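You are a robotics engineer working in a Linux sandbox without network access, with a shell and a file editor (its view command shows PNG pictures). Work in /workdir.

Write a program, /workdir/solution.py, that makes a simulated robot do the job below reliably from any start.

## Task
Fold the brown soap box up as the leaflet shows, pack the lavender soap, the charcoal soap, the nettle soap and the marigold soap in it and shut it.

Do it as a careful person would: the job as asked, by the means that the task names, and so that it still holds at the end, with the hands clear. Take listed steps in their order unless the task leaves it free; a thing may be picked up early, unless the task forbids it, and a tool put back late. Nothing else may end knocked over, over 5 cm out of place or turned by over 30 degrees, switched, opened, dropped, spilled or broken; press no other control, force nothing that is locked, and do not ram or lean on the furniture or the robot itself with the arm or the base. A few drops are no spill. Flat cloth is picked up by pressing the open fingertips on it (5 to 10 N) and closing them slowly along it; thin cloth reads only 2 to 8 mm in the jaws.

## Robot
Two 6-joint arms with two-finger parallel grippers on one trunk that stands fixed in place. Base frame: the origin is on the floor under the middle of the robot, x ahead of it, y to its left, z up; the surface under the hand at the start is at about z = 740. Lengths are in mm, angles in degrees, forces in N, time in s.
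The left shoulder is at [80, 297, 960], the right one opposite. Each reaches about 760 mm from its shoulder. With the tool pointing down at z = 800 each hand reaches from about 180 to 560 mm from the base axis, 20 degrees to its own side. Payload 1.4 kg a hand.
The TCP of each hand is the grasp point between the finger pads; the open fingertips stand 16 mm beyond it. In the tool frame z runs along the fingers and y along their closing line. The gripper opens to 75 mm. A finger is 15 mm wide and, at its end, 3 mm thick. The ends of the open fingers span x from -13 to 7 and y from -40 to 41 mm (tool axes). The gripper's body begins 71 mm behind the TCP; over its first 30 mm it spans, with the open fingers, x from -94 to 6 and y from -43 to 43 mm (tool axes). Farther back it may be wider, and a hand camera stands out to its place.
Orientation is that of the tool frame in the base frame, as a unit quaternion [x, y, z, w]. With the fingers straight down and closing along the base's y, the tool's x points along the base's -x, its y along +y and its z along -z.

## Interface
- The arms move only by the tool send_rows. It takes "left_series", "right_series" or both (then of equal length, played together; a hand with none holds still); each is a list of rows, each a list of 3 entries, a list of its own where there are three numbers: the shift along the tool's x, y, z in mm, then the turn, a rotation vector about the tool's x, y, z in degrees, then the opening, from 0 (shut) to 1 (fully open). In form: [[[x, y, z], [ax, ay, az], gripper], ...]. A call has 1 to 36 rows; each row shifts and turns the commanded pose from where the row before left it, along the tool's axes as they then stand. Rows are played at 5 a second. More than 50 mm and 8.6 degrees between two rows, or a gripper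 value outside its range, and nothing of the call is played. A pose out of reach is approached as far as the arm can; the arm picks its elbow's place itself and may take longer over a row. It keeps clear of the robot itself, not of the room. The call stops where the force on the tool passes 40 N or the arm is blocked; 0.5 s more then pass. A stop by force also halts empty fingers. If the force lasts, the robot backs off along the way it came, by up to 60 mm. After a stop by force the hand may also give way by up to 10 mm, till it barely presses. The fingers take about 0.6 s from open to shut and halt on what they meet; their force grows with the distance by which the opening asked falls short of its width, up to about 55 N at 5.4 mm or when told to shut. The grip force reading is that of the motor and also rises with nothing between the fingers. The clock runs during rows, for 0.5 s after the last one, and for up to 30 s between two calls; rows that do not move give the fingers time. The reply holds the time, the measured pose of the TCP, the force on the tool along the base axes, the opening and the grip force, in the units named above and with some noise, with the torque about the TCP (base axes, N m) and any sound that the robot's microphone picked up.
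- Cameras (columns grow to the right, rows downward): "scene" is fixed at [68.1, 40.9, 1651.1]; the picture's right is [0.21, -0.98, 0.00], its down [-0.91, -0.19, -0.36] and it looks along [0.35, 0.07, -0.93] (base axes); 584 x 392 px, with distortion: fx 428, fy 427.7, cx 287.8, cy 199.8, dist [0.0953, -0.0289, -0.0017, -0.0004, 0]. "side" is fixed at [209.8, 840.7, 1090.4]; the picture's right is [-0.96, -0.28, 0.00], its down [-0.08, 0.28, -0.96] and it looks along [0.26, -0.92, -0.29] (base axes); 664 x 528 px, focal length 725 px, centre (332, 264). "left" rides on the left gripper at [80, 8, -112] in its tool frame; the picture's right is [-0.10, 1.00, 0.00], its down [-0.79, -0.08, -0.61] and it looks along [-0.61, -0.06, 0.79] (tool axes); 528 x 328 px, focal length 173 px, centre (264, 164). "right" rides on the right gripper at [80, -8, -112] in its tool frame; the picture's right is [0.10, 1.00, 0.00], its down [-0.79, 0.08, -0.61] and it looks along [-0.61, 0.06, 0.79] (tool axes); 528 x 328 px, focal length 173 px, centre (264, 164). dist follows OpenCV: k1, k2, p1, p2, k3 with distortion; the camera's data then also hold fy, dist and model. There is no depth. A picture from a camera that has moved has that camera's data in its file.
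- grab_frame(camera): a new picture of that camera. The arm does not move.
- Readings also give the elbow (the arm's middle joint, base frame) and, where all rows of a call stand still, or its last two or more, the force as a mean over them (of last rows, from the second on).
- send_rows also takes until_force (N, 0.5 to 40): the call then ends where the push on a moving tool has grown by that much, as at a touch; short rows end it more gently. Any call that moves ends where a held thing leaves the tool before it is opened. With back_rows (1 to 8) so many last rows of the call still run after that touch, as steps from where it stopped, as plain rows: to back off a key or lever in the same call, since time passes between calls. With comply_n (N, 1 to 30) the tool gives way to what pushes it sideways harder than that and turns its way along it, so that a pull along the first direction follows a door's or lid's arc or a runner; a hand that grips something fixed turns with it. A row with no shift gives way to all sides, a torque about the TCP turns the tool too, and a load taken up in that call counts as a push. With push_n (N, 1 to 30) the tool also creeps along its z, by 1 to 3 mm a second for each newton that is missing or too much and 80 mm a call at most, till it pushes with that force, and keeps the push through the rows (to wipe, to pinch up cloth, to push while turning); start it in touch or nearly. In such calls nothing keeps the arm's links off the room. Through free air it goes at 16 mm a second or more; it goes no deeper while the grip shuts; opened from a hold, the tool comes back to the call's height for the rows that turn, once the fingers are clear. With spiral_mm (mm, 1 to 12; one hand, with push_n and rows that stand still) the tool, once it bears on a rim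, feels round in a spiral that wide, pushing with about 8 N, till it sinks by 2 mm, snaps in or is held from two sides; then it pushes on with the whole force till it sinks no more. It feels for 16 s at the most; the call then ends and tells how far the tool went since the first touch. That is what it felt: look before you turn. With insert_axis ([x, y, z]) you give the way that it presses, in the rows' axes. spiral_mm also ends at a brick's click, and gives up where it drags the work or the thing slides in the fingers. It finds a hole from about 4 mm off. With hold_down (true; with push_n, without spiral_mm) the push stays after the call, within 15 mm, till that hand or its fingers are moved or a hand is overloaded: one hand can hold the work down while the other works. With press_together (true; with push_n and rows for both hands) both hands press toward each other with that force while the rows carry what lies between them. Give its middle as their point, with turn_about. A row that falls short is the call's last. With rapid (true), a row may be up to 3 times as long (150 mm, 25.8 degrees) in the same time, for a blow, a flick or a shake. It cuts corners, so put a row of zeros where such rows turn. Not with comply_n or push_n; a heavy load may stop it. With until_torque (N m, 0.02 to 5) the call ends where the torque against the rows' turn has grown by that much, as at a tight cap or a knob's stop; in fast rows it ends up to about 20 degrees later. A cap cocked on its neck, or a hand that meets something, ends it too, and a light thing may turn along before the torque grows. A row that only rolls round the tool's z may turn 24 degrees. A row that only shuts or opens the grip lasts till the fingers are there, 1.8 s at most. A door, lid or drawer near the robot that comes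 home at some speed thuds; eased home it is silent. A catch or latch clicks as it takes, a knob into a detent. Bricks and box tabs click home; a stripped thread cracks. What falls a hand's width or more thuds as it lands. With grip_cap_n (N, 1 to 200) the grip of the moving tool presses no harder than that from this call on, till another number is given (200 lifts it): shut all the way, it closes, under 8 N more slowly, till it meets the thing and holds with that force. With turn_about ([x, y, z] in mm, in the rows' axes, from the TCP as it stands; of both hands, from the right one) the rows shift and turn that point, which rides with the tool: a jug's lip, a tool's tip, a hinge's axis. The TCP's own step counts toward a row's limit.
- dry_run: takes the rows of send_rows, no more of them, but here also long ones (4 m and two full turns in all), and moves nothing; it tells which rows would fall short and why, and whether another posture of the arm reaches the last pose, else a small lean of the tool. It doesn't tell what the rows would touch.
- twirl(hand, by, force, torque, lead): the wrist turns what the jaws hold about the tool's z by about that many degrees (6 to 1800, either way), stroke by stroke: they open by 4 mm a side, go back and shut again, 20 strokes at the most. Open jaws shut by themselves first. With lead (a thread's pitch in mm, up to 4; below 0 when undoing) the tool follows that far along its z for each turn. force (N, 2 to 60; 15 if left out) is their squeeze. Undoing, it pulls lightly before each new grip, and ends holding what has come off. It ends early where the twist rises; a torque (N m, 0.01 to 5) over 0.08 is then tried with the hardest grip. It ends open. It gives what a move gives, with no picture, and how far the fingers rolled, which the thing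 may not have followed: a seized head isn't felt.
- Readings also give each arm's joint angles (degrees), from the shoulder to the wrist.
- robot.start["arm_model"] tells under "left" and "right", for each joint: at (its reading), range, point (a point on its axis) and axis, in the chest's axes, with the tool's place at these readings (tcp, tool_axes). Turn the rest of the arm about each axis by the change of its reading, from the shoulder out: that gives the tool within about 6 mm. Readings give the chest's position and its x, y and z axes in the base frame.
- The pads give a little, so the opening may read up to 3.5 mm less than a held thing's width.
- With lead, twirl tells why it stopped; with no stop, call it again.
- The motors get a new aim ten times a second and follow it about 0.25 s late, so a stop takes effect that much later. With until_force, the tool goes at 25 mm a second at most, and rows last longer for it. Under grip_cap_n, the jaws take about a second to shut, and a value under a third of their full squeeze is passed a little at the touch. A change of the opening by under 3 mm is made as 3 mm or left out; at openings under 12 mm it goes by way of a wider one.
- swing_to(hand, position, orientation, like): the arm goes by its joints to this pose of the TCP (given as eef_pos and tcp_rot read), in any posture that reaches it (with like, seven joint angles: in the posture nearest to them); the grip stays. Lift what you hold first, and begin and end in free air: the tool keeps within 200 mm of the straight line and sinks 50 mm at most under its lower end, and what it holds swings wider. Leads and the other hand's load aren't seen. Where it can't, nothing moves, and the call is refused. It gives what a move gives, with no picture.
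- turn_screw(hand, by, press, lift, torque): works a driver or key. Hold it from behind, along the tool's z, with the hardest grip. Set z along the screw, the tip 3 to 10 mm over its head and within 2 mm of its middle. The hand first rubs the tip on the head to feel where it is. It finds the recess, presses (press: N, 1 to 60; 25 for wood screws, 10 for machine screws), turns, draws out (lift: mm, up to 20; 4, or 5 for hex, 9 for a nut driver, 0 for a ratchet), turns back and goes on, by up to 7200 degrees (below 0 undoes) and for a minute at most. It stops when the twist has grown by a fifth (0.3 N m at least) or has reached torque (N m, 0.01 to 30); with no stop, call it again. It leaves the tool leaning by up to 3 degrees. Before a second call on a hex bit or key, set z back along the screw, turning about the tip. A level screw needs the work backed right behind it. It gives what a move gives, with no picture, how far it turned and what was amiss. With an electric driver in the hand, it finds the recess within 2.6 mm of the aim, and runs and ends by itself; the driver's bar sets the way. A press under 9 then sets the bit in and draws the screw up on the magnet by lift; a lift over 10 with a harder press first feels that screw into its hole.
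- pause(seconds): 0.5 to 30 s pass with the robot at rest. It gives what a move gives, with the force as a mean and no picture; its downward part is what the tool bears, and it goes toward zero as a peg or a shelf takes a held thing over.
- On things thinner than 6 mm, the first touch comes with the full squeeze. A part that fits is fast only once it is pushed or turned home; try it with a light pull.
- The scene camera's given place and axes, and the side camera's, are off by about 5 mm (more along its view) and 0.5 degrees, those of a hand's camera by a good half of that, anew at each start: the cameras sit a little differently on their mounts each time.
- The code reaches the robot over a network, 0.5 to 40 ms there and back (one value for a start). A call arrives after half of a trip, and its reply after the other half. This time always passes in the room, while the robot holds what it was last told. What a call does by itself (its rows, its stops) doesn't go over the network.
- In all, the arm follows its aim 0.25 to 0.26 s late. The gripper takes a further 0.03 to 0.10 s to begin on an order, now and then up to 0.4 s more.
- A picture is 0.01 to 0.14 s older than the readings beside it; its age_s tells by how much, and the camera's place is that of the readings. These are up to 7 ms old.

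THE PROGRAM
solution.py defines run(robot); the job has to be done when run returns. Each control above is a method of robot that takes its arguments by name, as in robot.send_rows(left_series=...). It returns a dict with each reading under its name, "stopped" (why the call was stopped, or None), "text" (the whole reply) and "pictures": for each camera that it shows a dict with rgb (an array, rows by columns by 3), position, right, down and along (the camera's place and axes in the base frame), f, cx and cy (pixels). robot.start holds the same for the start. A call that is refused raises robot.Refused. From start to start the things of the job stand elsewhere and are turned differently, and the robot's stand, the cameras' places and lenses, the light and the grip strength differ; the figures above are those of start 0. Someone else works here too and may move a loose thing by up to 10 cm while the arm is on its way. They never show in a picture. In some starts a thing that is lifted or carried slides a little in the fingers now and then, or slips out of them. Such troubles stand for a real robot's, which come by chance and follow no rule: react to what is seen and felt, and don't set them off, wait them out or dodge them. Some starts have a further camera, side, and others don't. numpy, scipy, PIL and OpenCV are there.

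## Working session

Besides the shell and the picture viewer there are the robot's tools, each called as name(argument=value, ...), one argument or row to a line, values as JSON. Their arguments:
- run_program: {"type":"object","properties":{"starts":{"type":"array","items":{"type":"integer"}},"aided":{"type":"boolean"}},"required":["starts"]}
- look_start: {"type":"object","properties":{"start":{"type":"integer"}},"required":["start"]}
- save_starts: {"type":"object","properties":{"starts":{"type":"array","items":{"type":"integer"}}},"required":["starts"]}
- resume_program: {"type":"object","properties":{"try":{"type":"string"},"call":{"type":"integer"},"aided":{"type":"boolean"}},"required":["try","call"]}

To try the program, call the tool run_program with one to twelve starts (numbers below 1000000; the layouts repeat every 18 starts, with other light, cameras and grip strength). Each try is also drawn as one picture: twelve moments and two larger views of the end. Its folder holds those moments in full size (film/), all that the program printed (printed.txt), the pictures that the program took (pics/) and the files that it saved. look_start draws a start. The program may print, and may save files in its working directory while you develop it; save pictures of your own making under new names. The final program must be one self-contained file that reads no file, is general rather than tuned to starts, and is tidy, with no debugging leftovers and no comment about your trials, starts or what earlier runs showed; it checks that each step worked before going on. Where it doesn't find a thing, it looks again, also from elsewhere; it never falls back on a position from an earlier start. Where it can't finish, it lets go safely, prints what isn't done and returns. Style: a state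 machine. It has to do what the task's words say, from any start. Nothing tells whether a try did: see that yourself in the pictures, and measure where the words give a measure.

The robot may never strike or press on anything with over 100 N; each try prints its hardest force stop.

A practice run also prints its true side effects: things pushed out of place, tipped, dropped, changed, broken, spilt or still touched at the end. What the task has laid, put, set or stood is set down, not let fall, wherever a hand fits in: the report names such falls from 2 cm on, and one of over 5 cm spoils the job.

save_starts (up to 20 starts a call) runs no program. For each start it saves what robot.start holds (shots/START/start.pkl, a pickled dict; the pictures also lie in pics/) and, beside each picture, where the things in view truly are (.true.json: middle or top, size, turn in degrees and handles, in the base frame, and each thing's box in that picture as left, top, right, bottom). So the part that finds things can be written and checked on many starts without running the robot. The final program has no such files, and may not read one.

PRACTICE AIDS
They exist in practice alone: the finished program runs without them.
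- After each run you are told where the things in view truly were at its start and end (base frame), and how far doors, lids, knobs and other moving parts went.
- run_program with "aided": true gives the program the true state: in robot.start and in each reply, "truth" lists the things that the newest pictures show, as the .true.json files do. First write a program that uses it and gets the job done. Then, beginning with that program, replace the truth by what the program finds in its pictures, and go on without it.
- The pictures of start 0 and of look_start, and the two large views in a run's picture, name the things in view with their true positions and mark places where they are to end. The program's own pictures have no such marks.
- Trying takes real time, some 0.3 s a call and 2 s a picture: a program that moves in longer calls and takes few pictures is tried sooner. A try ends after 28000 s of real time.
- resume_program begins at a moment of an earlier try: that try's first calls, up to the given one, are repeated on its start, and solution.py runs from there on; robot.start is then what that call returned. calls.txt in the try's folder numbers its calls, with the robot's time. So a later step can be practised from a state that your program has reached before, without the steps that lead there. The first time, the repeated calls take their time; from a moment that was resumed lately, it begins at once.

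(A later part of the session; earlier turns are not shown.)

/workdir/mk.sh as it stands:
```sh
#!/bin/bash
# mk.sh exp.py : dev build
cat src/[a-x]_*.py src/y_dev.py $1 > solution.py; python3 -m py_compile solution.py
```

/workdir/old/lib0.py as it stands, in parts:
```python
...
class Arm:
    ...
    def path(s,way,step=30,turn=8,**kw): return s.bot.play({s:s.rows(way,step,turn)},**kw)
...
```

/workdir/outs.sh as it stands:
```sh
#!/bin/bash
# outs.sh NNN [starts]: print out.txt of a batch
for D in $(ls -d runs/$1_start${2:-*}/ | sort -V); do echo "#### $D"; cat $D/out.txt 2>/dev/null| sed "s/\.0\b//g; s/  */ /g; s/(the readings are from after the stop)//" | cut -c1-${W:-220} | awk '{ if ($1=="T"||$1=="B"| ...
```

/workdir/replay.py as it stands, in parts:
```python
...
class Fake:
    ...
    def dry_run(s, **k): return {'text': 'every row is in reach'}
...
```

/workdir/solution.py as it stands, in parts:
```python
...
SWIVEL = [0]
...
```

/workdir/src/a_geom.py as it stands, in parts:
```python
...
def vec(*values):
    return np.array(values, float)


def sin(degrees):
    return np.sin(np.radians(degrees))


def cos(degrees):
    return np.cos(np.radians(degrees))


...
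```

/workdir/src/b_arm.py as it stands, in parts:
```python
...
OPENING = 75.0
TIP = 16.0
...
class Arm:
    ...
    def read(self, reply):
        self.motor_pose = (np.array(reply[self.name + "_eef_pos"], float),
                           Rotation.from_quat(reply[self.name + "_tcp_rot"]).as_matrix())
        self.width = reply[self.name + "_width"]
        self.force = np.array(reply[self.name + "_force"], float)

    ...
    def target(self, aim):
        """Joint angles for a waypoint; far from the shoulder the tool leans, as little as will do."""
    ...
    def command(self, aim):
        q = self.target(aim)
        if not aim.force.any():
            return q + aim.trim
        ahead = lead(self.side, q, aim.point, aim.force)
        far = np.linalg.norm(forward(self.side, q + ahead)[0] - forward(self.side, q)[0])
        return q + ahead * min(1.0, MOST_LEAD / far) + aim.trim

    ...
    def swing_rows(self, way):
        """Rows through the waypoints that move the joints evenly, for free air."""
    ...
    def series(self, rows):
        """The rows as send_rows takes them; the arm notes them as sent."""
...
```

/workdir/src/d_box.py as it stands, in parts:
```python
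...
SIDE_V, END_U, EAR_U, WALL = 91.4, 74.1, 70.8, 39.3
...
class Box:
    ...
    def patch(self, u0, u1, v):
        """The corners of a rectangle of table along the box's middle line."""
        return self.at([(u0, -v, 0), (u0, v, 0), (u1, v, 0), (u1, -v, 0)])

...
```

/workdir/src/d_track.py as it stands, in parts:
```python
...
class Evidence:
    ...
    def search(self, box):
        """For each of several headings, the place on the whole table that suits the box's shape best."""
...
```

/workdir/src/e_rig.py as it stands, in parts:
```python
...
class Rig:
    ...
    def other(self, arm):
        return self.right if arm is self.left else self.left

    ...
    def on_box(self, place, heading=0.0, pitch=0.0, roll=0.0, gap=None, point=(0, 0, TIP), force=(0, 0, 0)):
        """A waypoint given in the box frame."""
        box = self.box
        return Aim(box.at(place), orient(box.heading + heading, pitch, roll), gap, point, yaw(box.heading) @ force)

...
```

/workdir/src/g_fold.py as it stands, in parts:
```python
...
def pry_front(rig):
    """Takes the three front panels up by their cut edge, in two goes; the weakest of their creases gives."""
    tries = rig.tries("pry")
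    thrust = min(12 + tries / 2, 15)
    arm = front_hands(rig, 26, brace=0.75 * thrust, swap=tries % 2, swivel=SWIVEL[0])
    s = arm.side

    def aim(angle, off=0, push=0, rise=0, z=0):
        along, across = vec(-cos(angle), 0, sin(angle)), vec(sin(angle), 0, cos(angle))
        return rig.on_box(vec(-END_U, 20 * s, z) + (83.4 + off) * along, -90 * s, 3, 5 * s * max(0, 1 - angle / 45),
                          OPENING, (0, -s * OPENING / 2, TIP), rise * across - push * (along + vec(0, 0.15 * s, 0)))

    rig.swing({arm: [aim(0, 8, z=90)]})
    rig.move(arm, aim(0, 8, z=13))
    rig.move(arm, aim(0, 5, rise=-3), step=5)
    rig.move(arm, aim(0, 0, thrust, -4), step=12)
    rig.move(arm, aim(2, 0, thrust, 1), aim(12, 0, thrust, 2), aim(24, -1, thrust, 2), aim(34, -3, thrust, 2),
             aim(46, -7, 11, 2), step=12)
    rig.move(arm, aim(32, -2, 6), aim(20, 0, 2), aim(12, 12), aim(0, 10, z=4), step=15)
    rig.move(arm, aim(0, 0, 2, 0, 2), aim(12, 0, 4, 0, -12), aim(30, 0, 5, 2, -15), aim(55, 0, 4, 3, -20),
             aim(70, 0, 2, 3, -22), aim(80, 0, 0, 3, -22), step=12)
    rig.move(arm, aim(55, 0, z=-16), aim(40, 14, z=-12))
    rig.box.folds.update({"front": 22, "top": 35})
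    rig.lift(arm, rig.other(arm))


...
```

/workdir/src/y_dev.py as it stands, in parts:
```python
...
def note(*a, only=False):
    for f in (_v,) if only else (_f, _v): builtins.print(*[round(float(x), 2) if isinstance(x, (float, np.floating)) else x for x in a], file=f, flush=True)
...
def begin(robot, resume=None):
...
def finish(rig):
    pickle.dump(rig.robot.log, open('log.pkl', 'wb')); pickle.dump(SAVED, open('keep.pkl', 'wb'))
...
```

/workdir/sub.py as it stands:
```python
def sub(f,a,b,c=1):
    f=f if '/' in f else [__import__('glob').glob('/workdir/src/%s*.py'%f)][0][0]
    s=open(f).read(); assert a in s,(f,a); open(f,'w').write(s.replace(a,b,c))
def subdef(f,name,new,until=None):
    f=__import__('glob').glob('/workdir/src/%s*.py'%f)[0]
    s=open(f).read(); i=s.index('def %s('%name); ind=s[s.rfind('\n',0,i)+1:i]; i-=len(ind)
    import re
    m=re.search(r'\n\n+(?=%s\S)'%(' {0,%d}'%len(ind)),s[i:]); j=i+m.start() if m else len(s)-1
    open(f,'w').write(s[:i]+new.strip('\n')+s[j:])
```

```bash
cd /workdir
ls runs | tail -20; ./outs.sh 110 | cut -c1-420 | head -60; cat src/a_geom.py
```

```text
100_start119
102_start113
103_start115
104_start113
105_start120
105_start121
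105_start122
105_start123
105_start124
105_start125
105_start126
105_start127
105_start128
105_start129
105_start130
105_start131
107_start128
108_start123
109_start131
110_start123
#### runs/110_start123/

resume ('105_start123', 303) 9.44
 > pry_front 303
 ! 310 ['right hand out of reach, : row 4 (row 4: the arm would meet the other arm; short by 6 mm and 1 degrees)']
 ! 311 ['right hand out of reach, : row 1 (row 1: the arm would meet the other arm; short by 7 mm and 2 degrees)']
 ! 312 ['right hand out of reach, : row 1 (row 1: the arm would meet the other arm; short by 6 mm and 4 degrees)'] T 395,-15,0 B=30 LS=86 LFE=83 LBE=92 RS=86 RFE=82 RBE=93 RW=9 
 > pry_front 322
 ! 328 ['left hand out of reach, : row 8 (row 8: the arm would meet the other arm; short by 11 mm and 2 degrees)']
 l 328 -158,20,0 15,-2,-4 tip -156,19,4 rot 0,-1,0 F -12,2,7 w74.9 
 r 328 15,-37,3 -11,0,-26 tip 2,-25,2 rot 2,-2,-2 F 2,-4,20 w0 
TROUBLE a pose is out of reach T 393,0,1 ERR FL-14
 > pry_front 346
 ! 353 ['left hand out of reach, : row 4 (row 4: the arm would meet the other arm; short by 6 mm and 0 degrees)']
 l 353 -127,20,55 9,-2,-7 tip -149,24,18 rot 1,-4,0 F -11,3,0 w74.9 
 r 353 15,-37,3 -11,0,-26 tip 8,-40,2 rot 0,1,0 F 5,-1,14 w0 
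TROUBLE a pose is out of reach T 396,-2,-3 
"""Folds the brown soap box from its flat blank, packs the four soaps in it and shuts it.

The program is a state machine (see run at the end). Each state does one step, then looks at the box with
both hand cameras and the fixed one, and fits a model of the folded card to the pictures to see what the
step has achieved. The arms' joints are soft, so a wanted force is exerted by leading the command.
Lengths are in mm, angles in degrees, forces in N.
"""
import copy
import re

import cv2
import numpy as np
from scipy.ndimage import map_coordinates
from scipy.optimize import least_squares
from scipy.spatial.transform import Rotation

TABLE = 740.0
UP = np.array([0.0, 0.0, 1.0])


class Trouble(Exception):
    """A step did not work."""


# ---------------------------------------------------------------- geometry

def vec(*values):
    return np.array(values, float)


def sin(degrees):
    return np.sin(np.radians(degrees))


def cos(degrees):
    return np.cos(np.radians(degrees))


def bearing(x, y):
    return np.degrees(np.arctan2(y, x))


def wrap(degrees, period=360.0):
    return (degrees + period / 2) % period - period / 2


def rot(degrees):
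    """The matrix of a rotation vector."""
    return cv2.Rodrigues(np.radians(np.array(degrees, float)))[0]


def unrot(matrix):
    return Rotation.from_matrix(matrix).as_rotvec(degrees=True)


def yaw(degrees):
    return rot([0, 0, degrees])


def orient(heading, pitch=0.0, roll=0.0):
    """Tool pointing down, its slanted side (-x) toward the heading.

    The fingertips lead along the heading by pitch, and to its left by roll.
    """
    return yaw(heading) @ rot([0, -pitch, 0]) @ rot([roll, 0, 0]) @ np.diag([-1.0, 1.0, -1.0])


UPPER_ARM, FOREARM, WRIST = 264.0, vec(-60, 0, 245), 74.0
HAND = vec(44, 0, 166.3)
JOINT_LOW = vec(-148, -88, 20, -88, 2, -118)
JOINT_HIGH = vec(173, 118, 175, 88, 178, 118)
JOINT_STIFFNESS = vec(78, 78, 78, 11, 11, 11)  # N m per radian


def shoulder(side):
    """side is 1 for the left arm and -1 for the right one."""
    return vec(60, 300 * side, 960)


def chain(side, q):
    """The joints' places and axes, and the tool's rotation."""
    R = yaw(-side * q[0])
    places, axes = [shoulder(side), shoulder(side) + R @ [20, 0, 0]], [-side * UP]
    for angle, link in zip(q[1:4], (UP * UPPER_ARM, FOREARM, UP * WRIST)):
        axes.append(R[:, 1])
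        R = R @ rot([0, angle, 0])
        places.append(places[-1] + R @ link)
    axes.append(-side * R[:, 0])
    R = R @ rot([side * (90 - q[4]), 0, 0]) @ yaw(-side * q[5])
    return np.array(places + places[-1:]), np.array(axes + [-side * R[:, 2]]), R


def forward(side, q):
    """Joint angles to the pose of the TCP."""
    places, _, R = chain(side, q)
    return places[-1] + R @ HAND, R


def lead(side, q, point, force):
    """How far the soft joints' command must lead for a point of the tool to exert a force."""
    places, axes, R = chain(side, q)
    levers = (places[-1] + R @ (HAND + point) - places) / 1000
    return np.degrees((np.cross(levers, force) * axes).sum(1) / JOINT_STIFFNESS)


def inverse(side, p, R):
    """Joint angles for a pose of the TCP; the elbow is straight where it is too far."""
    w = p - R @ HAND - shoulder(side)
    swing = bearing(w[0], w[1])
    Q = yaw(-swing) @ R
    z = Q[:, 2]
    dip = bearing(z[0], -z[2])
    out, up = np.hypot(w[0], w[1]) - 20 - WRIST * cos(dip), w[2] + WRIST * sin(dip)
    a, b = UPPER_ARM, np.linalg.norm(FOREARM)
    c = np.clip(np.hypot(out, up), 30, a + b - 1e-6)
    q2 = 90 - bearing(out, up) - np.degrees(np.arccos((a * a + c * c - b * b) / (2 * a * c)))
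    q3 = 180 - np.degrees(np.arccos((a * a + b * b - c * c) / (2 * a * b))) + bearing(FOREARM[2], -FOREARM[0])
    x = vec(-sin(dip), 0, -cos(dip))
    spin = bearing(Q[:, 0] @ x, Q[:, 0] @ np.cross(z, x))
    lean = np.degrees(np.arcsin(np.clip(z[1], -1, 1)))
    return vec(-side * swing, q2, q3, dip + 90 - q2 - q3, 90 + side * lean, -side * spin)


def slack(q):
    """Degrees left to the nearest joint stop."""
    return min((q - JOINT_LOW).min(), (JOINT_HIGH - q).min())
```

```bash
cd /workdir; sed -n 1,75p src/d_box.py; python3 - <<'EOF'
import sys; sys.path.insert(0,'.')
from sub import *
sub('g_', ", swivel=SWIVEL[0])", ")")
EOF
cat > e.py <<'EOF'
def run(robot):
    rig, state = begin(robot, [('105_start123',303)]); patch(rig)
    def margin(arm, u, v, lean, swivel, hp, pv, pp, thrust, angle, off, rise):
        s = arm.side; h = rig.other(arm)
        H = lambda z, push: rig.on_box((u, -v * s, z), -h.side * swivel, hp, -h.side * lean, 0, force=push)
        along, across = vec(-cos(angle), 0, sin(angle)), vec(sin(angle), 0, cos(angle))
        def P(d, z=0):
            return rig.on_box(vec(-END_U, (pv + d) * s, z) + (83.4 + off) * along, -90 * s, pp, 5 * s * max(0, 1 - angle / 45),
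                          OPENING, (0, -s * OPENING / 2, TIP), rise * across - thrust * (along + vec(0, 0.15 * s, 0)))
        a, b = copy.copy(arm), copy.copy(h)
        ra = a.swing_rows([P(60)]); rb = b.swing_rows([H(3, (-0.75 * thrust, 0, -26))])
        n = max(len(ra), len(rb)); ra = ra[:1] * (n - len(ra)) + ra
        ds = list(range(24, -49, -4))[:36 - n]
        ra += [(a.command(P(d)), OPENING) for d in ds]; rb += rb[-1:] * (len(ra) - len(rb))
        t = rig.robot.dry_run(**{a.name + '_series': a.series(ra), b.name + '_series': b.series(rb)})['text']
        if 'every row is in reach' in t and 'short' not in t: return '>48'
        m = re.search(r'rows? (\d+)', t); k = int(m[1]) - n - 1
        return ('%d' % -ds[k] if k >= 0 else 'pre') + ('' if 'other arm' in t else '?' + t[:150])
    V = [(15,37,32,0,3,20,3),(35,37,32,0,3,20,3),(15,37,32,15,3,20,3),(15,37,32,30,3,20,3),(15,37,32,-15,3,20,3),(15,37,32,0,3,20,9),(15,37,37,0,3,20,3),
         (15,37,32,0,-10,20,3),(15,37,32,0,15,20,3),(30,37,32,15,3,26,6),(30,37,35,0,3,26,6)]
    try:
        for x in V:
            note(x, [[margin(arm, *x, th, *p) for th in (12, 15) for p in ((0, 0, -4), (34, -3, 2))] for arm in rig.arms])
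    finally: finish(rig)
EOF
./mk.sh e.py
```

```text
# ---------------------------------------------------------------- the box
# Box frame: the origin is on the table under the middle of the base, u points to the lid, v to its left.

CARD = 2.6
SIDE_V, END_U, EAR_U, WALL = 91.4, 74.1, 70.8, 39.3
TOP_U, INNER_U, LID_U, FLAP_U, WING_V = -113.4, -120.3, 113.4, 251.0, 86.3

# The left half of the flat blank's outline, from the inner wall to the tuck flap.
HALF_BLANK = [(-157.5, 0), (-157.5, 32), (-160.5, 33), (-160.5, 67), (-157.5, 68), (-157.5, 85.9), (-121.4, 88.7),
              (-121.4, 118.7), (-101.5, 128.7), (-71, 128.7), (-71, 130.7), (71, 130.7), (71, 128.7),
              (97.5, 128.7), (117.3, 118.7), (117.3, 86.3), (119.2, 86.3), (126.2, 100.3), (139.3, 110.4),
              (154.4, 118), (233.5, 118), (245.3, 87.1), (251, 86.3), (251, 82.6), (282.8, 70.4), (282.8, 0)]


def mirrored(half):
    return np.array(half + [(u, -v) for u, v in half[::-1] if v], float)


BLANK = mirrored(HALF_BLANK)


def rim(polygon, spacing=3.0):
    """Points along a clockwise outline, with its direction and outward normal there."""
    points, along = [], []
    for a, b in zip(polygon, np.roll(polygon, -1, 0)):
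        length = np.linalg.norm(b - a)
        for t in np.arange(3, length - 2.99, spacing):
            points.append(a + (b - a) * t / length)
            along.append((b - a) / length)
    points, along = (np.pad(x, ((0, 0), (0, 1))) for x in (points, along))
    return points, along, np.cross(UP, along)


def panels():
    """Name: parent, flat outline, a point of the crease, and the axis that the panel folds about."""
    table = {
        "base": (None, [(-END_U, 0), (-END_U, 90), (END_U, 90), (END_U, 0)], 0, 0),
        "front": ("base", [(TOP_U, 0), (TOP_U, 88.7), (-END_U, 88.7), (-END_U, 0)], -END_U, 1),
        "top": ("front", [(INNER_U, 0), (INNER_U, 88.7), (TOP_U, 88.7), (TOP_U, 0)], TOP_U, 1),
        "inner": ("top", HALF_BLANK[:6] + [(INNER_U, 88.7), (INNER_U, 0)], INNER_U, 1),
        "back": ("base", [(END_U, 0), (END_U, 88.7), (LID_U, 88.7), (LID_U, 0)], END_U, -1),
        "lid": ("back", [(LID_U, 0), (LID_U, WING_V), (FLAP_U, WING_V), (FLAP_U, 0)], LID_U, -1),
        "flap": ("lid", [(FLAP_U, 0)] + HALF_BLANK[-3:], FLAP_U, -1)}
    table = {name: (parent, mirrored(half), vec(u, 0, CARD / 2), vec(0, sign, 0))
             for name, (parent, half, u, sign) in table.items()}
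    for side, hand in ((1, "left"), (-1, "right")):
        for name, parent, outline, u, v, axis in (
                ("side", "base", [(-71, SIDE_V), (-71, 130.7), (71, 130.7), (71, SIDE_V)], 0, SIDE_V, (side, 0, 0)),
                ("front ear", hand + " side", [(-121.4, 94)] + HALF_BLANK[7:10] + [(-71, 94)], -EAR_U, 0, (0, 1, 0)),
                ("back ear", hand + " side", [(71, 94)] + HALF_BLANK[12:15] + [(117.3, 94)], EAR_U, 0, (0, -1, 0)),
                ("wing", "lid", HALF_BLANK[16:22], 0, WING_V, (side, 0, 0))):
            outline = np.array(outline[::side], float) * [1, side]
            table[hand + " " + name] = parent, outline, vec(u, v * side, CARD / 2), vec(*axis)
    return table


PANELS = panels()


class Box:
    """Where the box lies and how far each panel is folded."""

    def __init__(self, x, y, heading):
        self.x, self.y, self.heading = x, y, heading
        self.folds = dict.fromkeys(PANELS, 0.0)
        self.fixed = {"base"}  # the panels that cannot turn any more

    @property
    def pose(self):
        return vec(self.x, self.y, self.heading)

    def outline(self):
        """The corners of the flat blank in the base frame."""
        return self.at(np.pad(BLANK, ((0, 0), (0, 1))))
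```

resume_program(
  try="105_start123",
  call=303,
  aided=true,
)

```text
start 123: the program ran to its end; ended at 460 s after 88 calls; force stops 0; side effects: none; picture: runs/111_start123/film.png
truly, at the start (base frame, mm): brown soap box middle [414.0, -55.0, 741.0], turned -92.0 degrees; lavender soap middle [320.0, 169.0, 752.0], turned -5.0 degrees; brown soap box inside top [415.0, -55.0, 743.0], turned -92.0 degrees; charcoal soap middle [465.0, 249.0, 752.0], turned -178.0 degrees; nettle soap middle [301.0, -337.0, 752.0], turned 161.0 degrees; marigold soap middle [539.0, -235.0, 752.0], turned -103.0 degrees; brown soap box left front ear middle [323.0, 59.0, 741.0], turned to 0.0 degrees (shut 90.0, open 0.0); brown soap box right side middle [410.0, -166.0, 741.0], turned to 0.0 degrees (shut 90.0, open 0.0); brown soap box right front ear middle [315.0, -163.0, 741.0], turned to 0.0 degrees (shut 90.0, open 0.0); brown soap box left side middle [418.0, 56.0, 741.0], turned to 0.0 degrees (shut 90.0, open 0.0); brown soap box right back ear middle [503.0, -169.0, 741.0], turned to 0.0 degrees (shut 90.0, open 0.0); brown soap box wall top middle [297.0, -51.0, 741.0], turned to 0.0 degrees (shut 90.0, open 0.0); brown soap box front wall middle [320.0, -52.0, 741.0], turned to -0.0 degrees (shut 90.0, open 0.0); brown soap box inner wall middle [275.0, -50.0, 741.0], turned to 0.0 degrees (shut 90.0, open 0.0); brown soap box left back ear middle [510.0, 53.0, 741.0], turned to 0.0 degrees (shut 90.0, open 0.0); brown soap box back wall middle [507.0, -58.0, 741.0], turned to -0.0 degrees (shut 90.0, open 0.0)
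truly, at the end (base frame, mm): brown soap box middle [393.0, -15.0, 741.0], turned -91.0 degrees; lavender soap middle [320.0, 169.0, 752.0], turned -5.0 degrees; brown soap box inside top [395.0, -15.0, 743.0], turned -91.0 degrees; charcoal soap middle [465.0, 249.0, 752.0], turned -178.0 degrees; nettle soap middle [301.0, -337.0, 752.0], turned 161.0 degrees; marigold soap middle [539.0, -235.0, 752.0], turned -103.0 degrees; gift crate middle [408.0, 400.0, 756.0], turned -90.0 degrees; brown soap box right side middle [392.0, -108.0, 761.0], turned to 85.6 degrees (shut 90.0, open 0.0); brown soap box right front ear middle [318.0, -83.0, 763.0], turned to 82.0 degrees (shut 90.0, open 0.0); brown soap box left side middle [395.0, 77.0, 761.0], turned to 85.8 degrees (shut 90.0, open 0.0); brown soap box left front ear middle [321.0, 55.0, 763.0], turned to 82.9 degrees (shut 90.0, open 0.0); brown soap box right back ear middle [462.0, -87.0, 762.0], turned to 92.6 degrees (shut 90.0, open 0.0); brown soap box left back ear middle [463.0, 54.0, 762.0], turned to 94.4 degrees (shut 90.0, open 0.0); brown soap box right lid wing middle [559.0, -120.0, 801.0], turned to 9.3 degrees (shut 90.0, open 0.0); brown soap box front wall middle [299.0, -14.0, 742.0], turned to 0.2 degrees (shut 90.0, open 0.0); brown soap box wall top middle [277.0, -14.0, 742.0], turned to -0.0 degrees (shut 90.0, open 0.0)
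truly, parts that move: brown soap box left front ear turns from 90 (shut) to 0 (open) degrees: 0 at the start, 0 to 82.9 on the way, 82.9 at the end; brown soap box right side turns from 90 (shut) to 0 (open) degrees: 0 at the start, 0 to 85.6 on the way, 85.6 at the end; brown soap box right front ear turns from 90 (shut) to 0 (open) degrees: 0 at the start, 0 to 82 on the way, 82 at the end; brown soap box left side turns from 90 (shut) to 0 (open) degrees: 0 at the start, 0 to 85.8 on the way, 85.8 at the end; brown soap box right back ear turns from 90 (shut) to 0 (open) degrees: 0 at the start, 0 to 92.6 on the way, 92.6 at the end; brown soap box wall top turns from 90 (shut) to 0 (open) degrees: 0 at the start, 0 to 0 on the way, -0 at the end; brown soap box front wall turns from 90 (shut) to 0 (open) degrees: -0 at the start, -0 to 0.2 on the way, 0.2 at the end; brown soap box inner wall turns from 90 (shut) to 0 (open) degrees: 0 at the start, 0 to 0 on the way, 0 at the end
```

```bash
cd /workdir; cat runs/111_start123/out.txt | cut -c1-400
```

```text
resume ('105_start123', 303) 9.44
(15, 37, 32, 0, 3, 20, 3) [['20', '-4', '12', '-12'], ['>48', '0', '>48', '-12']]
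(35, 37, 32, 0, 3, 20, 3) [['>48', '4', '48', '-8'], ['>48', '36', '>48', '4']]
(15, 37, 32, 15, 3, 20, 3) [['>48', '-8', '48', '-24'], ['>48', '28', '>48', '8']]
(15, 37, 32, 30, 3, 20, 3) [['>48', '8', '>48', '0'], ['>48', '-20', '24', '-24']]
(15, 37, 32, -15, 3, 20, 3) [['-4', '-4', '-8', '-4'], ['32', '0', '4', '0']]
(15, 37, 32, 0, 3, 20, 9) [['36', '4', '28', '0'], ['>48', '8', '44', '0']]
(15, 37, 37, 0, 3, 20, 3) [['28', '8', '24', '4'], ['>48', '12', '24', '0']]
(15, 37, 32, 0, -10, 20, 3) [['>48', '32', '>48', '-4'], ['>48', '8', '>48', '4']]
(15, 37, 32, 0, 15, 20, 3) [['-16', '-8', '-16', '-16'], ['12', '0', '4', '0']]
(30, 37, 32, 15, 3, 26, 6) [['>48', '40', '>48', '12'], ['>48', '24', '>48', '24']]
(30, 37, 35, 0, 3, 26, 6) [['>48', '20', '>48', '8'], ['>48', '32', '>48', '16']]
```

```bash
cd /workdir; python3 - <<'EOF'
s=open('e.py').read()
i=s.index("    V = ["); j=s.index("    finally")
s=s[:i]+"""    V = [(15,37,32,0,3,20,3),(15,37,35,0,3,23,6),(15,37,35,0,0,23,6),(15,40,35,0,0,23,6),(15,40,35,0,0,24,8),(18,39,35,8,0,23,6),(15,40,37,0,0,24,5),(10,40,36,0,-6,24,6)]
    try:
        for x in V:
            note(x, [[margin(arm, *x, *p) for p in ((15, 24, -1, 2), (13, 34, -3, 2), (15, 34, -3, 2), (11, 46, -7, 2))] for arm in rig.arms])
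"""+s[j:]
s=s.replace("(-0.75 * thrust, 0, -26)","(-11.25, 0, -26)")
open('e.py','w').write(s)
EOF
./mk.sh e.py
```

```text
(no output)
```

resume_program(
  try="105_start123",
  call=303,
  aided=true,
)

```text
start 123: the program ran to its end; ended at 459 s after 64 calls; force stops 0; side effects: none; picture: runs/112_start123/film.png
truly, at the start (base frame, mm): brown soap box middle [414.0, -55.0, 741.0], turned -92.0 degrees; lavender soap middle [320.0, 169.0, 752.0], turned -5.0 degrees; brown soap box inside top [415.0, -55.0, 743.0], turned -92.0 degrees; charcoal soap middle [465.0, 249.0, 752.0], turned -178.0 degrees; nettle soap middle [301.0, -337.0, 752.0], turned 161.0 degrees; marigold soap middle [539.0, -235.0, 752.0], turned -103.0 degrees; brown soap box left front ear middle [323.0, 59.0, 741.0], turned to 0.0 degrees (shut 90.0, open 0.0); brown soap box right side middle [410.0, -166.0, 741.0], turned to 0.0 degrees (shut 90.0, open 0.0); brown soap box right front ear middle [315.0, -163.0, 741.0], turned to 0.0 degrees (shut 90.0, open 0.0); brown soap box left side middle [418.0, 56.0, 741.0], turned to 0.0 degrees (shut 90.0, open 0.0); brown soap box right back ear middle [503.0, -169.0, 741.0], turned to 0.0 degrees (shut 90.0, open 0.0); brown soap box wall top middle [297.0, -51.0, 741.0], turned to 0.0 degrees (shut 90.0, open 0.0); brown soap box front wall middle [320.0, -52.0, 741.0], turned to -0.0 degrees (shut 90.0, open 0.0); brown soap box inner wall middle [275.0, -50.0, 741.0], turned to 0.0 degrees (shut 90.0, open 0.0); brown soap box left back ear middle [510.0, 53.0, 741.0], turned to 0.0 degrees (shut 90.0, open 0.0); brown soap box back wall middle [507.0, -58.0, 741.0], turned to -0.0 degrees (shut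 90.0, open 0.0)
truly, at the end (base frame, mm): brown soap box middle [393.0, -15.0, 741.0], turned -91.0 degrees; lavender soap middle [320.0, 169.0, 752.0], turned -5.0 degrees; brown soap box inside top [395.0, -15.0, 743.0], turned -91.0 degrees; charcoal soap middle [465.0, 249.0, 752.0], turned -178.0 degrees; nettle soap middle [301.0, -337.0, 752.0], turned 161.0 degrees; marigold soap middle [539.0, -235.0, 752.0], turned -103.0 degrees; gift crate middle [408.0, 400.0, 756.0], turned -90.0 degrees; brown soap box right side middle [392.0, -108.0, 761.0], turned to 85.6 degrees (shut 90.0, open 0.0); brown soap box right front ear middle [318.0, -83.0, 763.0], turned to 82.0 degrees (shut 90.0, open 0.0); brown soap box left side middle [395.0, 77.0, 761.0], turned to 85.8 degrees (shut 90.0, open 0.0); brown soap box left front ear middle [321.0, 55.0, 763.0], turned to 82.9 degrees (shut 90.0, open 0.0); brown soap box right back ear middle [462.0, -87.0, 762.0], turned to 92.6 degrees (shut 90.0, open 0.0); brown soap box left back ear middle [463.0, 54.0, 762.0], turned to 94.4 degrees (shut 90.0, open 0.0); brown soap box right lid wing middle [559.0, -120.0, 801.0], turned to 9.3 degrees (shut 90.0, open 0.0); brown soap box front wall middle [299.0, -14.0, 742.0], turned to 0.2 degrees (shut 90.0, open 0.0); brown soap box wall top middle [277.0, -14.0, 742.0], turned to -0.0 degrees (shut 90.0, open 0.0)
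truly, parts that move: brown soap box left front ear turns from 90 (shut) to 0 (open) degrees: 0 at the start, 0 to 82.9 on the way, 82.9 at the end; brown soap box right side turns from 90 (shut) to 0 (open) degrees: 0 at the start, 0 to 85.6 on the way, 85.6 at the end; brown soap box right front ear turns from 90 (shut) to 0 (open) degrees: 0 at the start, 0 to 82 on the way, 82 at the end; brown soap box left side turns from 90 (shut) to 0 (open) degrees: 0 at the start, 0 to 85.8 on the way, 85.8 at the end; brown soap box right back ear turns from 90 (shut) to 0 (open) degrees: 0 at the start, 0 to 92.6 on the way, 92.6 at the end; brown soap box wall top turns from 90 (shut) to 0 (open) degrees: 0 at the start, 0 to 0 on the way, -0 at the end; brown soap box front wall turns from 90 (shut) to 0 (open) degrees: -0 at the start, -0 to 0.2 on the way, 0.2 at the end; brown soap box inner wall turns from 90 (shut) to 0 (open) degrees: 0 at the start, 0 to 0 on the way, 0 at the end
```

```bash
cd /workdir; cat runs/112_start123/out.txt | cut -c1-400
```

```text
resume ('105_start123', 303) 9.44
(15, 37, 32, 0, 3, 20, 3) [['-8', '-8', '-12', '-4'], ['-8', '-8', '-12', '-4']]
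(15, 37, 35, 0, 3, 23, 6) [['8', '8', '8', '12'], ['8', '8', '4', '12']]
(15, 37, 35, 0, 0, 23, 6) [['8', '8', '8', '12'], ['16', '16', '8', '16']]
(15, 40, 35, 0, 0, 23, 6) [['12', '12', '8', '12'], ['16', '16', '12', '16']]
(15, 40, 35, 0, 0, 24, 8) [['20', '16', '12', '20'], ['24', '24', '16', '24']]
(18, 39, 35, 8, 0, 23, 6) [['8', '8', '0', '12'], ['40', '40', '28', '44']]
(15, 40, 37, 0, 0, 24, 5) [['20', '20', '12', '20'], ['24', '24', '16', '24']]
(10, 40, 36, 0, -6, 24, 6) [['20', '20', '8', '20'], ['40', '40', '28', '36']]
```

```bash
cd /workdir; grep -h "out of reach" runs/09[2-9]_*/out.txt runs/10*/out.txt 2>/dev/null | grep '!' | cut -c1-230 | head -40; echo; for d in runs/100_* runs/105_*; do echo $d $(grep -c Trouble $d/printed.txt) $(grep Trouble $d/printed.txt | sort | uniq -c | tr '\n' ';'); done | cut -c1-260; head -5 runs/105_start126/calls.txt | cut -c1-300
```

```text
   ! 573 ["left hand out of reach, : row 1 (row 1: the arm can't take that pose from this posture; short by 0.0 mm and 3.0 degrees)"]
   ! 577 ["left hand out of reach, : row 5 (row 5: the arm can't take that pose from this posture; short by 14.0 mm and 8.0 degrees)"]
   ! 133 ["left hand out of reach, : row 1 (row 1: the arm would meet the robot's body; short by 3.0 mm and 0.0 degrees)"]
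   ! 654 ["right hand out of reach, : row 1 (row 1: the arm can't take that pose from this posture; short by 0.0 mm and 3.0 degrees)"]
   ! 658 ["right hand out of reach, : row 5 (row 5: the arm can't take that pose from this posture; short by 11.0 mm and 7.0 degrees)"]
   ! 660 ["right hand out of reach, : row 1 (row 1: the arm can't take that pose from this posture; short by 0.0 mm and 5.0 degrees)"]
   ! 511 ["left hand out of reach, : row 3 (row 3: the arm can't take that pose from this posture; short by 6.0 mm and 0.0 degrees)"]
   ! 533 ["left hand out of reach, : row 1 (row 1: the arm can't take that pose from this posture; short by 0.0 mm and 3.0 degrees)"]
   ! 537 ["left hand out of reach, : row 5 (row 5: the arm can't take that pose from this posture; short by 12.0 mm and 7.0 degrees)"]
   ! 539 ["left hand out of reach, : row 1 (row 1: the arm can't take that pose from this posture; short by 0.0 mm and 7.0 degrees)"]
   ! 117 ['right hand out of reach, : row 2 (row 2: joint 4 at its end (1 is at the shoulder); short by 7.0 mm and 0.0 degrees)']
   ! 119 ['right hand out of reach, : row 1 (row 1: joint 4 at its end (1 is at the shoulder); short by 16.0 mm and 0.0 degrees)']
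   ! 120 ['right hand out of reach, : row 1 (row 1: joint 4 at its end (1 is at the shoulder); short by 16.0 mm and 0.0 degrees)']
   ! 157 ["left hand out of reach, : row 2 (row 2: the arm would meet the robot's body; short by 10.0 mm and 1.0 degrees)"]
   ! 291 ['right hand out of reach, : row 4 (row 4: joint 4 at its end (1 is at the shoulder); short by 10.0 mm and 0.0 degrees)']
   ! 312 ['right hand out of reach, : row 4 (row 4: joint 4 at its end (1 is at the shoulder); short by 16.0 mm and 0.0 degrees)']
   ! 771 ["left hand out of reach, : row 1 (row 1: the arm can't take that pose from this posture; short by 0.0 mm and 4.0 degrees)"]
   ! 534 ['right hand out of reach, : row 4 (row 4: joint 4 at its end (1 is at the shoulder); short by 18.0 mm and 0.0 degrees)']
   ! 317 ['left hand out of reach, : row 12 (row 12: the arm would meet the other arm; short by 5.0 mm and 1.0 degrees)']
   ! 321 ['right hand out of reach, : row 1 (row 1: the arm would meet the other arm; short by 42.0 mm and 7.0 degrees)']
   ! 529 ['right hand out of reach, : row 10 (row 10: joint 6 at its end (1 is at the shoulder); short by 16.0 mm and 9.0 degrees)']
   ! 559 ['right hand out of reach, : row 9 (row 9: joint 6 at its end (1 is at the shoulder); short by 5.0 mm and 8.0 degrees)']
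   ! 587 ['right hand out of reach, : row 9 (row 9: joint 6 at its end (1 is at the shoulder); short by 5.0 mm and 8.0 degrees)']
   ! 298 ["right hand out of reach, : row 2 (row 2: the arm would meet the robot's body; short by 19.0 mm and 0.0 degrees)"]
   ! 310 ['right hand out of reach, : row 4 (row 4: the arm would meet the other arm; short by 6.0 mm and 1.0 degrees)']
   ! 335 ['left hand out of reach, : row 4 (row 4: the arm would meet the other arm; short by 7.0 mm and 2.0 degrees)']

runs/100_start108 1 1 Trouble: a pose is out of reach;
runs/100_start109 1 1 Trouble: stopped in row 9 (left hand): the force on the tool passed its limit at 40 N (the readings are from after the stop); the commanded pose is now the measured one;
runs/100_start110 1 1 Trouble: stopped in row 10 (left hand): the force on the tool passed its limit at 40 N (the readings are from after the stop); the commanded pose is now the measured one;
runs/100_start111 0
runs/100_start112 1 1 Trouble: stopped in row 10 (left hand): the force on the tool passed its limit at 40 N (the readings are from after the stop); the commanded pose is now the measured one;
runs/100_start113 24 1 Trouble: no card between the fingers; 15 Trouble: not all soaps are to be seen; 1 Trouble: stopped in row 11 (right hand): the force on the tool passed its limit at 40 N (the readings are from after the stop); the commanded pose is now t
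runs/100_start114 1 1 Trouble: the nettle soap is not in the fingers;
runs/100_start115 5 1 Trouble: a pose is out of reach; 1 Trouble: stopped in row 9 (left hand): the force on the tool passed its limit at 40 N (the readings are from after the stop); the commanded pose is now the measured one; 3 Trouble: the nettle soap cannot
runs/100_start116 0
runs/100_start117 0
runs/100_start118 0
runs/100_start119 2 1 Trouble: stopped in row 3 (right hand): the held thing left the tool; the commanded pose is now the measured one; 1 Trouble: the inner wall does not go down;
runs/105_start120 0
runs/105_start121 2 1 Trouble in packing: stopped in row 7 (right hand): the held thing left the tool; the commanded pose is now the measured one; 1 Trouble in packing: the nettle soap is not in the fingers;
runs/105_start122 1 1 Trouble in packing: the charcoal soap is not in the fingers;
runs/105_start123 16 16 Trouble in raising front: a pose is out of reach;
runs/105_start124 2 1 Trouble in packing: stopped in row 6 (right hand): the held thing left the tool; the commanded pose is now the measured one; 1 Trouble in packing: the marigold soap is not in the fingers;
runs/105_start125 0
runs/105_start126 2 2 Trouble in raising front: a pose is out of reach;
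runs/105_start127 2 1 Trouble in packing: the nettle soap is not in the fingers; 1 Trouble in raising sides: stopped in row 4 (right hand): the force on the tool passed its limit at 40 N;
runs/105_start128 16 16 Trouble in easing back: a pose is out of reach;
runs/105_start129 0
runs/105_start130 0
runs/105_start131 0
1 2.2 s send_rows
2 2.2 s grab_frame
3 4.0 s send_rows
4 5.0 s pause
5 5.0 s grab_frame
```

```bash
cd /workdir; cat src/f_setup.py; cat src/h_soap.py
```

```text
# ---------------------------------------------------------------- making ready

CELL = 5.0
XS, YS = np.arange(100, 800, CELL), np.arange(-520, 521, CELL)
SKEW = 11.5  # a blank that lies more askew is turned before it is folded


def survey(rig):
    """Finds the blank, and looks at it from several sides to learn the arms' errors."""
    rig.park()
    rig.scene = None
    scene = rig.overview()
    score, box = find_blank([scene])
    if score < 0.5:
        score, box = find_blank([scene] + [rig.look(arm) for arm in rig.arms])
    if score < 0.4:
        raise Trouble("the blank is not to be seen")
    rig.box = box
    middle = box.at([20, 0, 0])
    sightings, scenes = [], []
    for arm in rig.arms:
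        aims = [Aim((np.clip(middle[0] + x, 340, 430), middle[1] * 0.7 + y * arm.side, TABLE + z),
                    orient(-heading * arm.side, pitch, -roll * arm.side), OPENING, (0, 0, 0))
                for x, y, z, heading, pitch, roll in ((0, 90, 170, 0, 15, 10), (30, 70, 110, 0, 20, 28),
                                                      (0, 20, 110, 35, 5, -15), (-30, 110, 130, 50, 0, 0),
                                                      (-20, 60, 120, 90, 12, 0))]
        pictures = []
        for aim in aims + [rig.lookout(arm)]:
            rig.swing({arm: [aim]})
            rig.rest()
            pictures.append(rig.picture(arm.name))
        scenes.append((rig.picture("scene"), rig.limbs()))
        rig.park(arm)
        arm.eye_shift = find_eye_shift(arm, pictures)
        for picture in pictures:
            view = View(picture, arm.camera(picture))
            if place_camera(view, box, rough=True):
                sightings.append((arm, picture, (box.local(view.position), yaw(-box.heading) @ view.axes)))
    if min(sum(seer is arm for seer, _, _ in sightings) for arm in rig.arms) < 3:
        raise Trouble("the hand cameras did not make out the blank")
    if calibrate(rig.arms, box, sightings) > 2.5:
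        raise Trouble("the pictures of the blank do not agree")
    scene = rig.overview()
    if place_camera(scene, box, rough=False):
        rig.scene = scene.position, scene.axes
    map_table(rig, scene, [(View(picture, rig.scene), limbs) for picture, limbs in scenes])


def map_table(rig, scene, others):
    """Notes the table's near edge, where it is free of fixtures, and how far the flat blank may be slid."""
    box = rig.box
    covered = bare_table(scene) | (scene.plan(scene.cardness(), XS, YS, TABLE) > 0.5)
    rig.edge = XS[np.flatnonzero((covered[:, abs(YS) < 280].mean(1) < 0.4) & (XS < box.x)).max(initial=0)]
    bare = np.any([bare_table(*seen) for seen in [(scene, rig.limbs())] + others], 0)
    rig.table = (cv2.medianBlur(np.uint8(bare), 3) > 0) | raster([box.patch(-172, 295, 142)])
    rig.table[XS <= rig.edge] = False
    near = max(SHELF, rig.edge - 40)
    rig.room = near, max(box.outline()[BLANK[:, 0] > FLAP_U, 0].max() - 3, near + 455)


def bare_table(view, limbs=()):
    """Where the view shows the table's own colour, other than on the white arms."""
    bare = np.uint8((abs(view.warm) < 0.14) & (abs(view.green) < 0.07) & (view.grey > 0.5))
    for point in limbs:
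        radius = LIMB_RADIUS * view.picture["f"] / view.local(point)[2]
        cv2.circle(bare, np.int32(view.project(point)).tolist(), int(radius), 0, -1)
    return view.plan(bare, XS, YS, TABLE) > 0.5


def stations(rig):
    """x of the box for its back ears, for its front, and for packing and shutting."""
    return min(360, rig.room[1] - BLANK[:, 0].max()), max(395, rig.edge + 178), max(362, rig.edge + 85)


def turning_route(rig, lane):
    """Poses that turn the flat blank lengthwise within the room that there is."""
    box, x, route = rig.box, rig.box.x, []
    for t in np.linspace(0, 1, int(abs(box.heading) / 5) + 2)[1:]:
        ahead = Box(0, 0, box.heading * (1 - t)).outline()[:, 0]
        x = max(min(x, rig.room[1] - ahead.max()), rig.room[0] - ahead.min())
        route.append(Box(x, box.y + (lane - box.y) * t, box.heading * (1 - t)))
    return route


def raster(polygons):
    image = np.zeros((len(XS), len(YS)), np.uint8)
    for polygon in polygons:
        cells = (polygon[:, 1::-1] - [YS[0], XS[0]]) / CELL
        cv2.fillPoly(image, [np.int32(cells * 16)], 1, shift=4)
    return image > 0


def needed_table(rig, lane):
    """The part of the table that the box and the hands will sweep."""
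    flat = [rig.box] + (turning_route(rig, lane) if abs(rig.box.heading) > SKEW else [])
    start, places = flat[-1], [Box(x, lane, 0) for x in stations(rig)]
    way = [Box(*(start.pose + (places[0].pose - start.pose) * t)) for t in np.linspace(0, 1, 6)]
    return raster([box.patch(-168, 290, 138) for box in flat[1:]] + [start.patch(-55, 65, 172)]
                  + [box.patch(-168, 290, 128) for box in way + places]
                  + [box.patch(-130, 125, 145) for box in places] + [places[2].patch(130, 280, 175)])


def in_the_way(rig, lane):
    needed = needed_table(rig, lane)
    return [soap for soap in rig.soaps.values() if (needed & raster([soap.outline()])).any()]


def vacant(rig, soap):
    """The part of the table that is clear, but for this soap."""
    taken = [other.outline() for other in rig.soaps.values() if other.name != soap.name]
    return rig.table & ~raster(taken + [rig.box.patch(-END_U, END_U, SIDE_V)])


def free_spots(rig, soap, lane, across=False):
    """Places on the soap's side of the lane, or across it, to set the soap down lengthwise; the handiest first."""
    def roomy(taken, length, width):
        return cv2.dilate(np.uint8(taken), np.ones((int(length / CELL) | 1, int(width / CELL) | 1), np.uint8)) == 0

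    free = roomy(~vacant(rig, soap), 100, 100) & roomy(needed_table(rig, lane), 86, 64)
    spots = [(x, y) for x, y in np.argwhere(free) * CELL + (XS[0], YS[0])
             if 270 < x < min(580, rig.room[1] - 30) and abs(y) < 350 and ((y > lane) != (soap.y > lane)) == across]
    return sorted(spots, key=lambda p: np.hypot(p[0] - soap.x, p[1] - soap.y) + max(0, abs(p[0] - 400) - 50) * 1.5)


def choose_lane(rig):
    """A lane near the robot's middle, for which few soaps must be moved and those have room to go."""
    def cost(lane):
        moves = sum(1 + 2 * np.exp(-len(free_spots(rig, soap, lane)) / 30) for soap in in_the_way(rig, lane))
        return moves + abs(lane) / 45 + abs(lane - rig.box.y) / 300

    return min(np.arange(-70, 71, 10.0), key=cost)


def turn_blank(rig):
    """Drags the flat blank round by up to 30 degrees under a fingertip of each hand."""
    box, route = rig.box, turning_route(rig, rig.lane)[:6]
    spots = np.array([(u, v * side, CARD) for u, v in ((-139, 65), (-92, 110), (92, 110), (190, 101), (266, 55))
                      for side in (1, -1)])
    places = route[len(route) // 2].at(spots)
    spots = {arm: spots[np.argmax(np.minimum(arm.side * places[:, 1], 200) - 0.7 * abs(places[:, 0] - 400))]
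             for arm in rig.arms}

    def aim(arm, pose, height=0, force=(0, 0, 0)):
        return Aim(pose.at(spots[arm]) + height * UP, orient(-45 * arm.side, 12), 0, force=force)

    def dragging(arm, start, end):
        way = end.at(spots[arm]) - start.at(spots[arm])
        return aim(arm, end, 0, 4 * way / max(np.linalg.norm(way), 5) - 7 * UP)

    rig.swing({arm: [aim(arm, box, 60)] for arm in rig.arms})
    rig.together(lambda arm: [aim(arm, box, 12)])
    rig.settle(*rig.arms)
    rig.together(lambda arm: [aim(arm, box, 0, -7 * UP)], 8)
    rig.trace({arm: [dragging(arm, *step) for step in zip([box] + route, route)] for arm in rig.arms}, 4)
    rig.together(lambda arm: [aim(arm, route[-1], 0, -7 * UP)])
    box.x, box.y, box.heading = route[-1].pose
    rig.lift(*rig.arms)


def shift_box(rig, x):
    """Takes the box by a side wall and slides it to its lane, square to the robot."""
    box = rig.box
    arm = rig.nearer(box.y + rig.lane)
    height, pitch = (30, 15) if "front" in box.fixed else (16, 0)

    def aim(gap, rise=0):
        return rig.on_box((0, arm.side * SIDE_V, height + rise), 0, pitch, gap=gap)

    rig.swing({arm: [aim(40, 55)]})
    rig.move(arm, aim(40))
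    rig.settle(arm)
    rig.pinch(arm)
    box.x, box.y, box.heading = x, rig.lane, 0.0
    rig.move(arm, aim(0), step=15, turn=4)
    rig.settle(arm, within=1.5)
    rig.grip(26, arm)
    rig.lift(arm)


# ---------------------------------------------------------------- carrying the soaps

SLOTS = [(36, 43), (36, -43), (-24, 43), (-24, -43)]  # u and v; the soaps lie crosswise
GRASP, CARRY = 13.0, 54.0  # the fingertips under a held soap's top, and its underside over the table on its way
HOVER = 75.0  # from so far above its grasp the hand looks at a soap


def grasp(soap, turn, pitch, height=0.0, gap=None, force=(0, 0, 0)):
    return Aim(soap.at((0, 0, soap.size[2] - GRASP + height)), orient(soap.heading + turn, pitch), gap, force=force)


def cramped(free, soap, turn):
    """Whether an open finger would come down on something beside a soap that lies on the table."""
    fingers = Soap(soap.name, soap.x, soap.y, soap.heading + turn, size=(16, 80, 0))
    return not soap.floor and (raster([fingers.outline()]) & ~free).sum() > 2


def handy(arm, soap, turn, pitch):
    """Whether the hand gets round the soap so, clear of the joints' stops and of the robot's own front."""
    for height in (0, CARRY):
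        aim = grasp(soap, turn, pitch, height)
        q = arm.joints(aim.tcp, aim.R)
        if slack(q) < 7.5 or q[2] < ELBOW_BEND + 1 or not arm.clear(q):
            return False
    return True


def plan_carry(rig, soap, goals, turns):
    """The handiest arm, goal, turns of the hand against the soap at both ends, and pitch; or None."""
    plans, free = [], vacant(rig, soap)
    turns = [(turn, awkward) for turn, awkward in turns if not cramped(free, soap, turn)]
    for arm in rig.arms:
        far = np.hypot(*(vec(soap.x, soap.y) - shoulder(arm.side)[:2])) / 10
        plans += [(far + awkward + pitch, arm, turn, pitch) for turn, awkward in turns
                  for pitch in (0, 6, 12, 18, 24, 30, 36, 41, 45) if handy(arm, soap, turn, pitch)]
    best = np.inf, None
    for cost, arm, turn, pitch in sorted(plans, key=lambda plan: plan[0]):
        ends = ((cost + 7 * rank, goal, turn + flip) for rank, goal in enumerate(goals) for flip in (0, 180))
        end = next((end for end in ends if end[0] < best[0] and handy(arm, *end[1:], pitch)), None)
        if end and rig.allows(arm, grasp(soap, turn, pitch, HOVER + 8, OPENING), grasp(soap, turn, pitch)):
            best = end[0], (arm, end[1], turn, end[2], pitch)
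    return best[1]


def pick_soap(rig, arm, soap, turn, pitch):
    """Takes the soap from just above it."""
    lengthwise = abs(sin(turn)) > 0.7
    width = soap.size[0] if lengthwise else soap.size[1]
    span = width if lengthwise else width / abs(cos(turn))
    rig.move(arm, grasp(soap, turn, pitch, 28, min(OPENING, span + (10 if soap.floor else 23))))
    rig.settle(arm, within=1.2)
    rig.trace({arm: [grasp(soap, turn, pitch, 12), grasp(soap, turn, pitch)]}, 4)
    if arm.point(vec(0, 0, TIP))[2] > arm.aim.place[2] + 7:
        raise Trouble("a finger landed on the %s soap" % soap.name)
    rig.grip(0, arm, grip_cap_n=25)
    if not width - 5 < arm.width < span + 3.5:
        raise Trouble("the %s soap is not in the fingers" % soap.name)
    rig.laden = arm
    rig.move(arm, grasp(soap, turn, pitch, CARRY, 0))


def bring_soap(rig, arm, start, goal, turn, pitch):
    """Carries the held soap round the lid and lowers it; tells whether it came down all the way."""
    box, over = rig.box, grasp(goal, turn, pitch, CARRY)
    middle = arm.aim.toward(over, 0.5)
    by_joints = forward(arm.side, (arm.target(arm.aim) + arm.target(over)) / 2)[1]
    if np.trace(by_joints.T @ middle.R) < 1:  # the wrist's stop bars the short way round
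        middle.R = yaw(180) @ middle.R
    (u0, v0, _), (u1, v1, _) = (box.local((soap.x, soap.y, 0)) for soap in (start, goal))
    if max(u0, u1) > 60 and min(abs(v0), abs(v1)) < 100:
        middle.place = box.at((min(u0, u1), 185 * np.sign(max(v0, v1, key=abs)), over.place[2] - TABLE))
    rig.move(arm, middle, over, step=25)
    rig.settle(arm, within=1.2)
    rig.trace({arm: [grasp(goal, turn, pitch, 30), grasp(goal, turn, pitch, 14),
                     grasp(goal, turn, pitch, force=-2 * UP)]}, 3)
    return arm.point(vec(0, 0, TIP))[2] < arm.aim.place[2] + 9


def carry_soap(rig, soap, plan):
    """Looks at the soap from just above and, if it still lies as it was seen, moves it as planned."""
    arm, goal, turn, last, pitch = plan
    rig.swing({arm: [grasp(soap, turn, pitch, HOVER, OPENING)]})
    rig.rest()
    seen = fit_soap(rig, rig.look(arm), soap)
    if seen and seen.size == ON_EDGE and (goal.floor or not seen.floor):
        rig.park(arm)
        return put_aside(rig, seen) if seen.floor else shove_soap(rig, seen)
    if not seen or np.hypot(seen.x - soap.x, seen.y - soap.y) > 22 or abs(seen.heading - soap.heading) > 14:
        return rig.park(arm)
    goal.size = seen.size
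    pick_soap(rig, arm, seen, turn, pitch)
    if not bring_soap(rig, arm, seen, goal, last, pitch):
        rig.move(arm, grasp(goal, last, pitch, CARRY))
        bring_soap(rig, arm, goal, seen, turn, pitch)
        if not goal.floor:
            rig.table &= ~raster([goal.outline(-10)])
    rig.laden = None
    rig.grip(min(OPENING, arm.width + 9), arm, grip_cap_n=200)
    rig.lift(arm, height=110)
    rig.park(arm)


def shove_soap(rig, soap):
    """With the shut fingertips, tips a soap on edge over, or draws a flat one a little toward a handier place."""
    arm, free = rig.nearer(soap.y), vacant(rig, soap)
    facing = bearing(*(vec(soap.x, soap.y) - shoulder(arm.side)[:2]))
    if soap.size == ON_EDGE:
        angles, stroke = (90, -90), ((-30, 38, 0), (16, 38, 0))
    else:
        angles, stroke = range(0, 360, 15), ((10, 24, 0), (10, 24, 6), (80, 24, 6))

    def cost(way):
        ends = [soap.outline(6) + ahead * way for ahead in (35, 70)]
        return 3 * (raster(ends) & ~free).sum() + np.hypot(*(ends[1].mean(0)[:2] - (400, 220 * arm.side)))

    way = min((yaw(soap.heading + angle)[:, 0] for angle in angles), key=cost)
    for R in [orient(facing + turn, pitch) for turn in (0, 60, -60) for pitch in (0, -12, -24)]:
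        aims = [Aim(soap.at((0, 0, z)) + ahead * way, R, 0, force=force * (0.6 * way - UP))
                for ahead, z, force in stroke]
        above = aims[0].shifted(50 * UP, 0)
        if rig.allows(arm, above, *aims):
            rig.swing({arm: [above]})
            rig.settle(arm)
            rig.move(arm, *aims, step=10)
            rig.lift(arm)
            return rig.park(arm)
    raise Trouble("the %s soap cannot be reached" % soap.name)


def put_aside(rig, soap):
    """Takes a soap in whatever way it can be had and sets it down lengthwise on a free, handy spot."""
    sides = (False,) if "front" in rig.box.fixed else (False, True)
    goals = [Soap(soap.name, x, y, 0.0)
             for across in sides for x, y in free_spots(rig, soap, rig.lane, across)[:320:16]]
    turns = [(turn + flip, awkward) for flip in (0, 180)
             for turn, awkward in ((0, 0), (15, 20), (-15, 20), (90, 28), (28, 40), (-28, 40))]
    plan = plan_carry(rig, soap, goals, turns)
    if plan:
        carry_soap(rig, soap, plan)
    else:
        shove_soap(rig, soap)


def slot(rig, name, u, v):
    return Soap(name, *rig.box.at((u, v, 0))[:2], rig.box.heading + 90, CARD)


def is_packed(rig, soap):
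    """Whether the soap lies flat in a slot, clear of the wings and the flap that are to come down."""
    corners = rig.box.local(soap.outline())
    return (soap.size == FLAT and corners[:, 0].min() > -59 and abs(corners[:, 1]).max() < 83.5
            and any((abs(corners.mean(0)[:2] - place) < (8, 9)).all() for place in SLOTS)
            and abs(wrap(soap.heading - rig.box.heading - 90, 180)) < 12)


def pack_soap(rig, soap):
    """Puts the soap in a free slot, or first somewhere handier."""
    others = raster([other.outline() for other in rig.soaps.values() if other is not soap])
    slots = [slot(rig, soap.name, *place) for place in SLOTS]
    free = [goal for goal in slots if not (others & raster([goal.outline(-4)])).any()]
    side = np.sign(rig.box.local((soap.x, soap.y, 0))[1])
    free.sort(key=lambda goal: np.sign(rig.box.local((goal.x, goal.y, 0))[1]) != side)
    plan = plan_carry(rig, soap, free, [(0, 0), (180, 0)])
    if plan:
        carry_soap(rig, soap, plan)
    else:
        put_aside(rig, soap)
```

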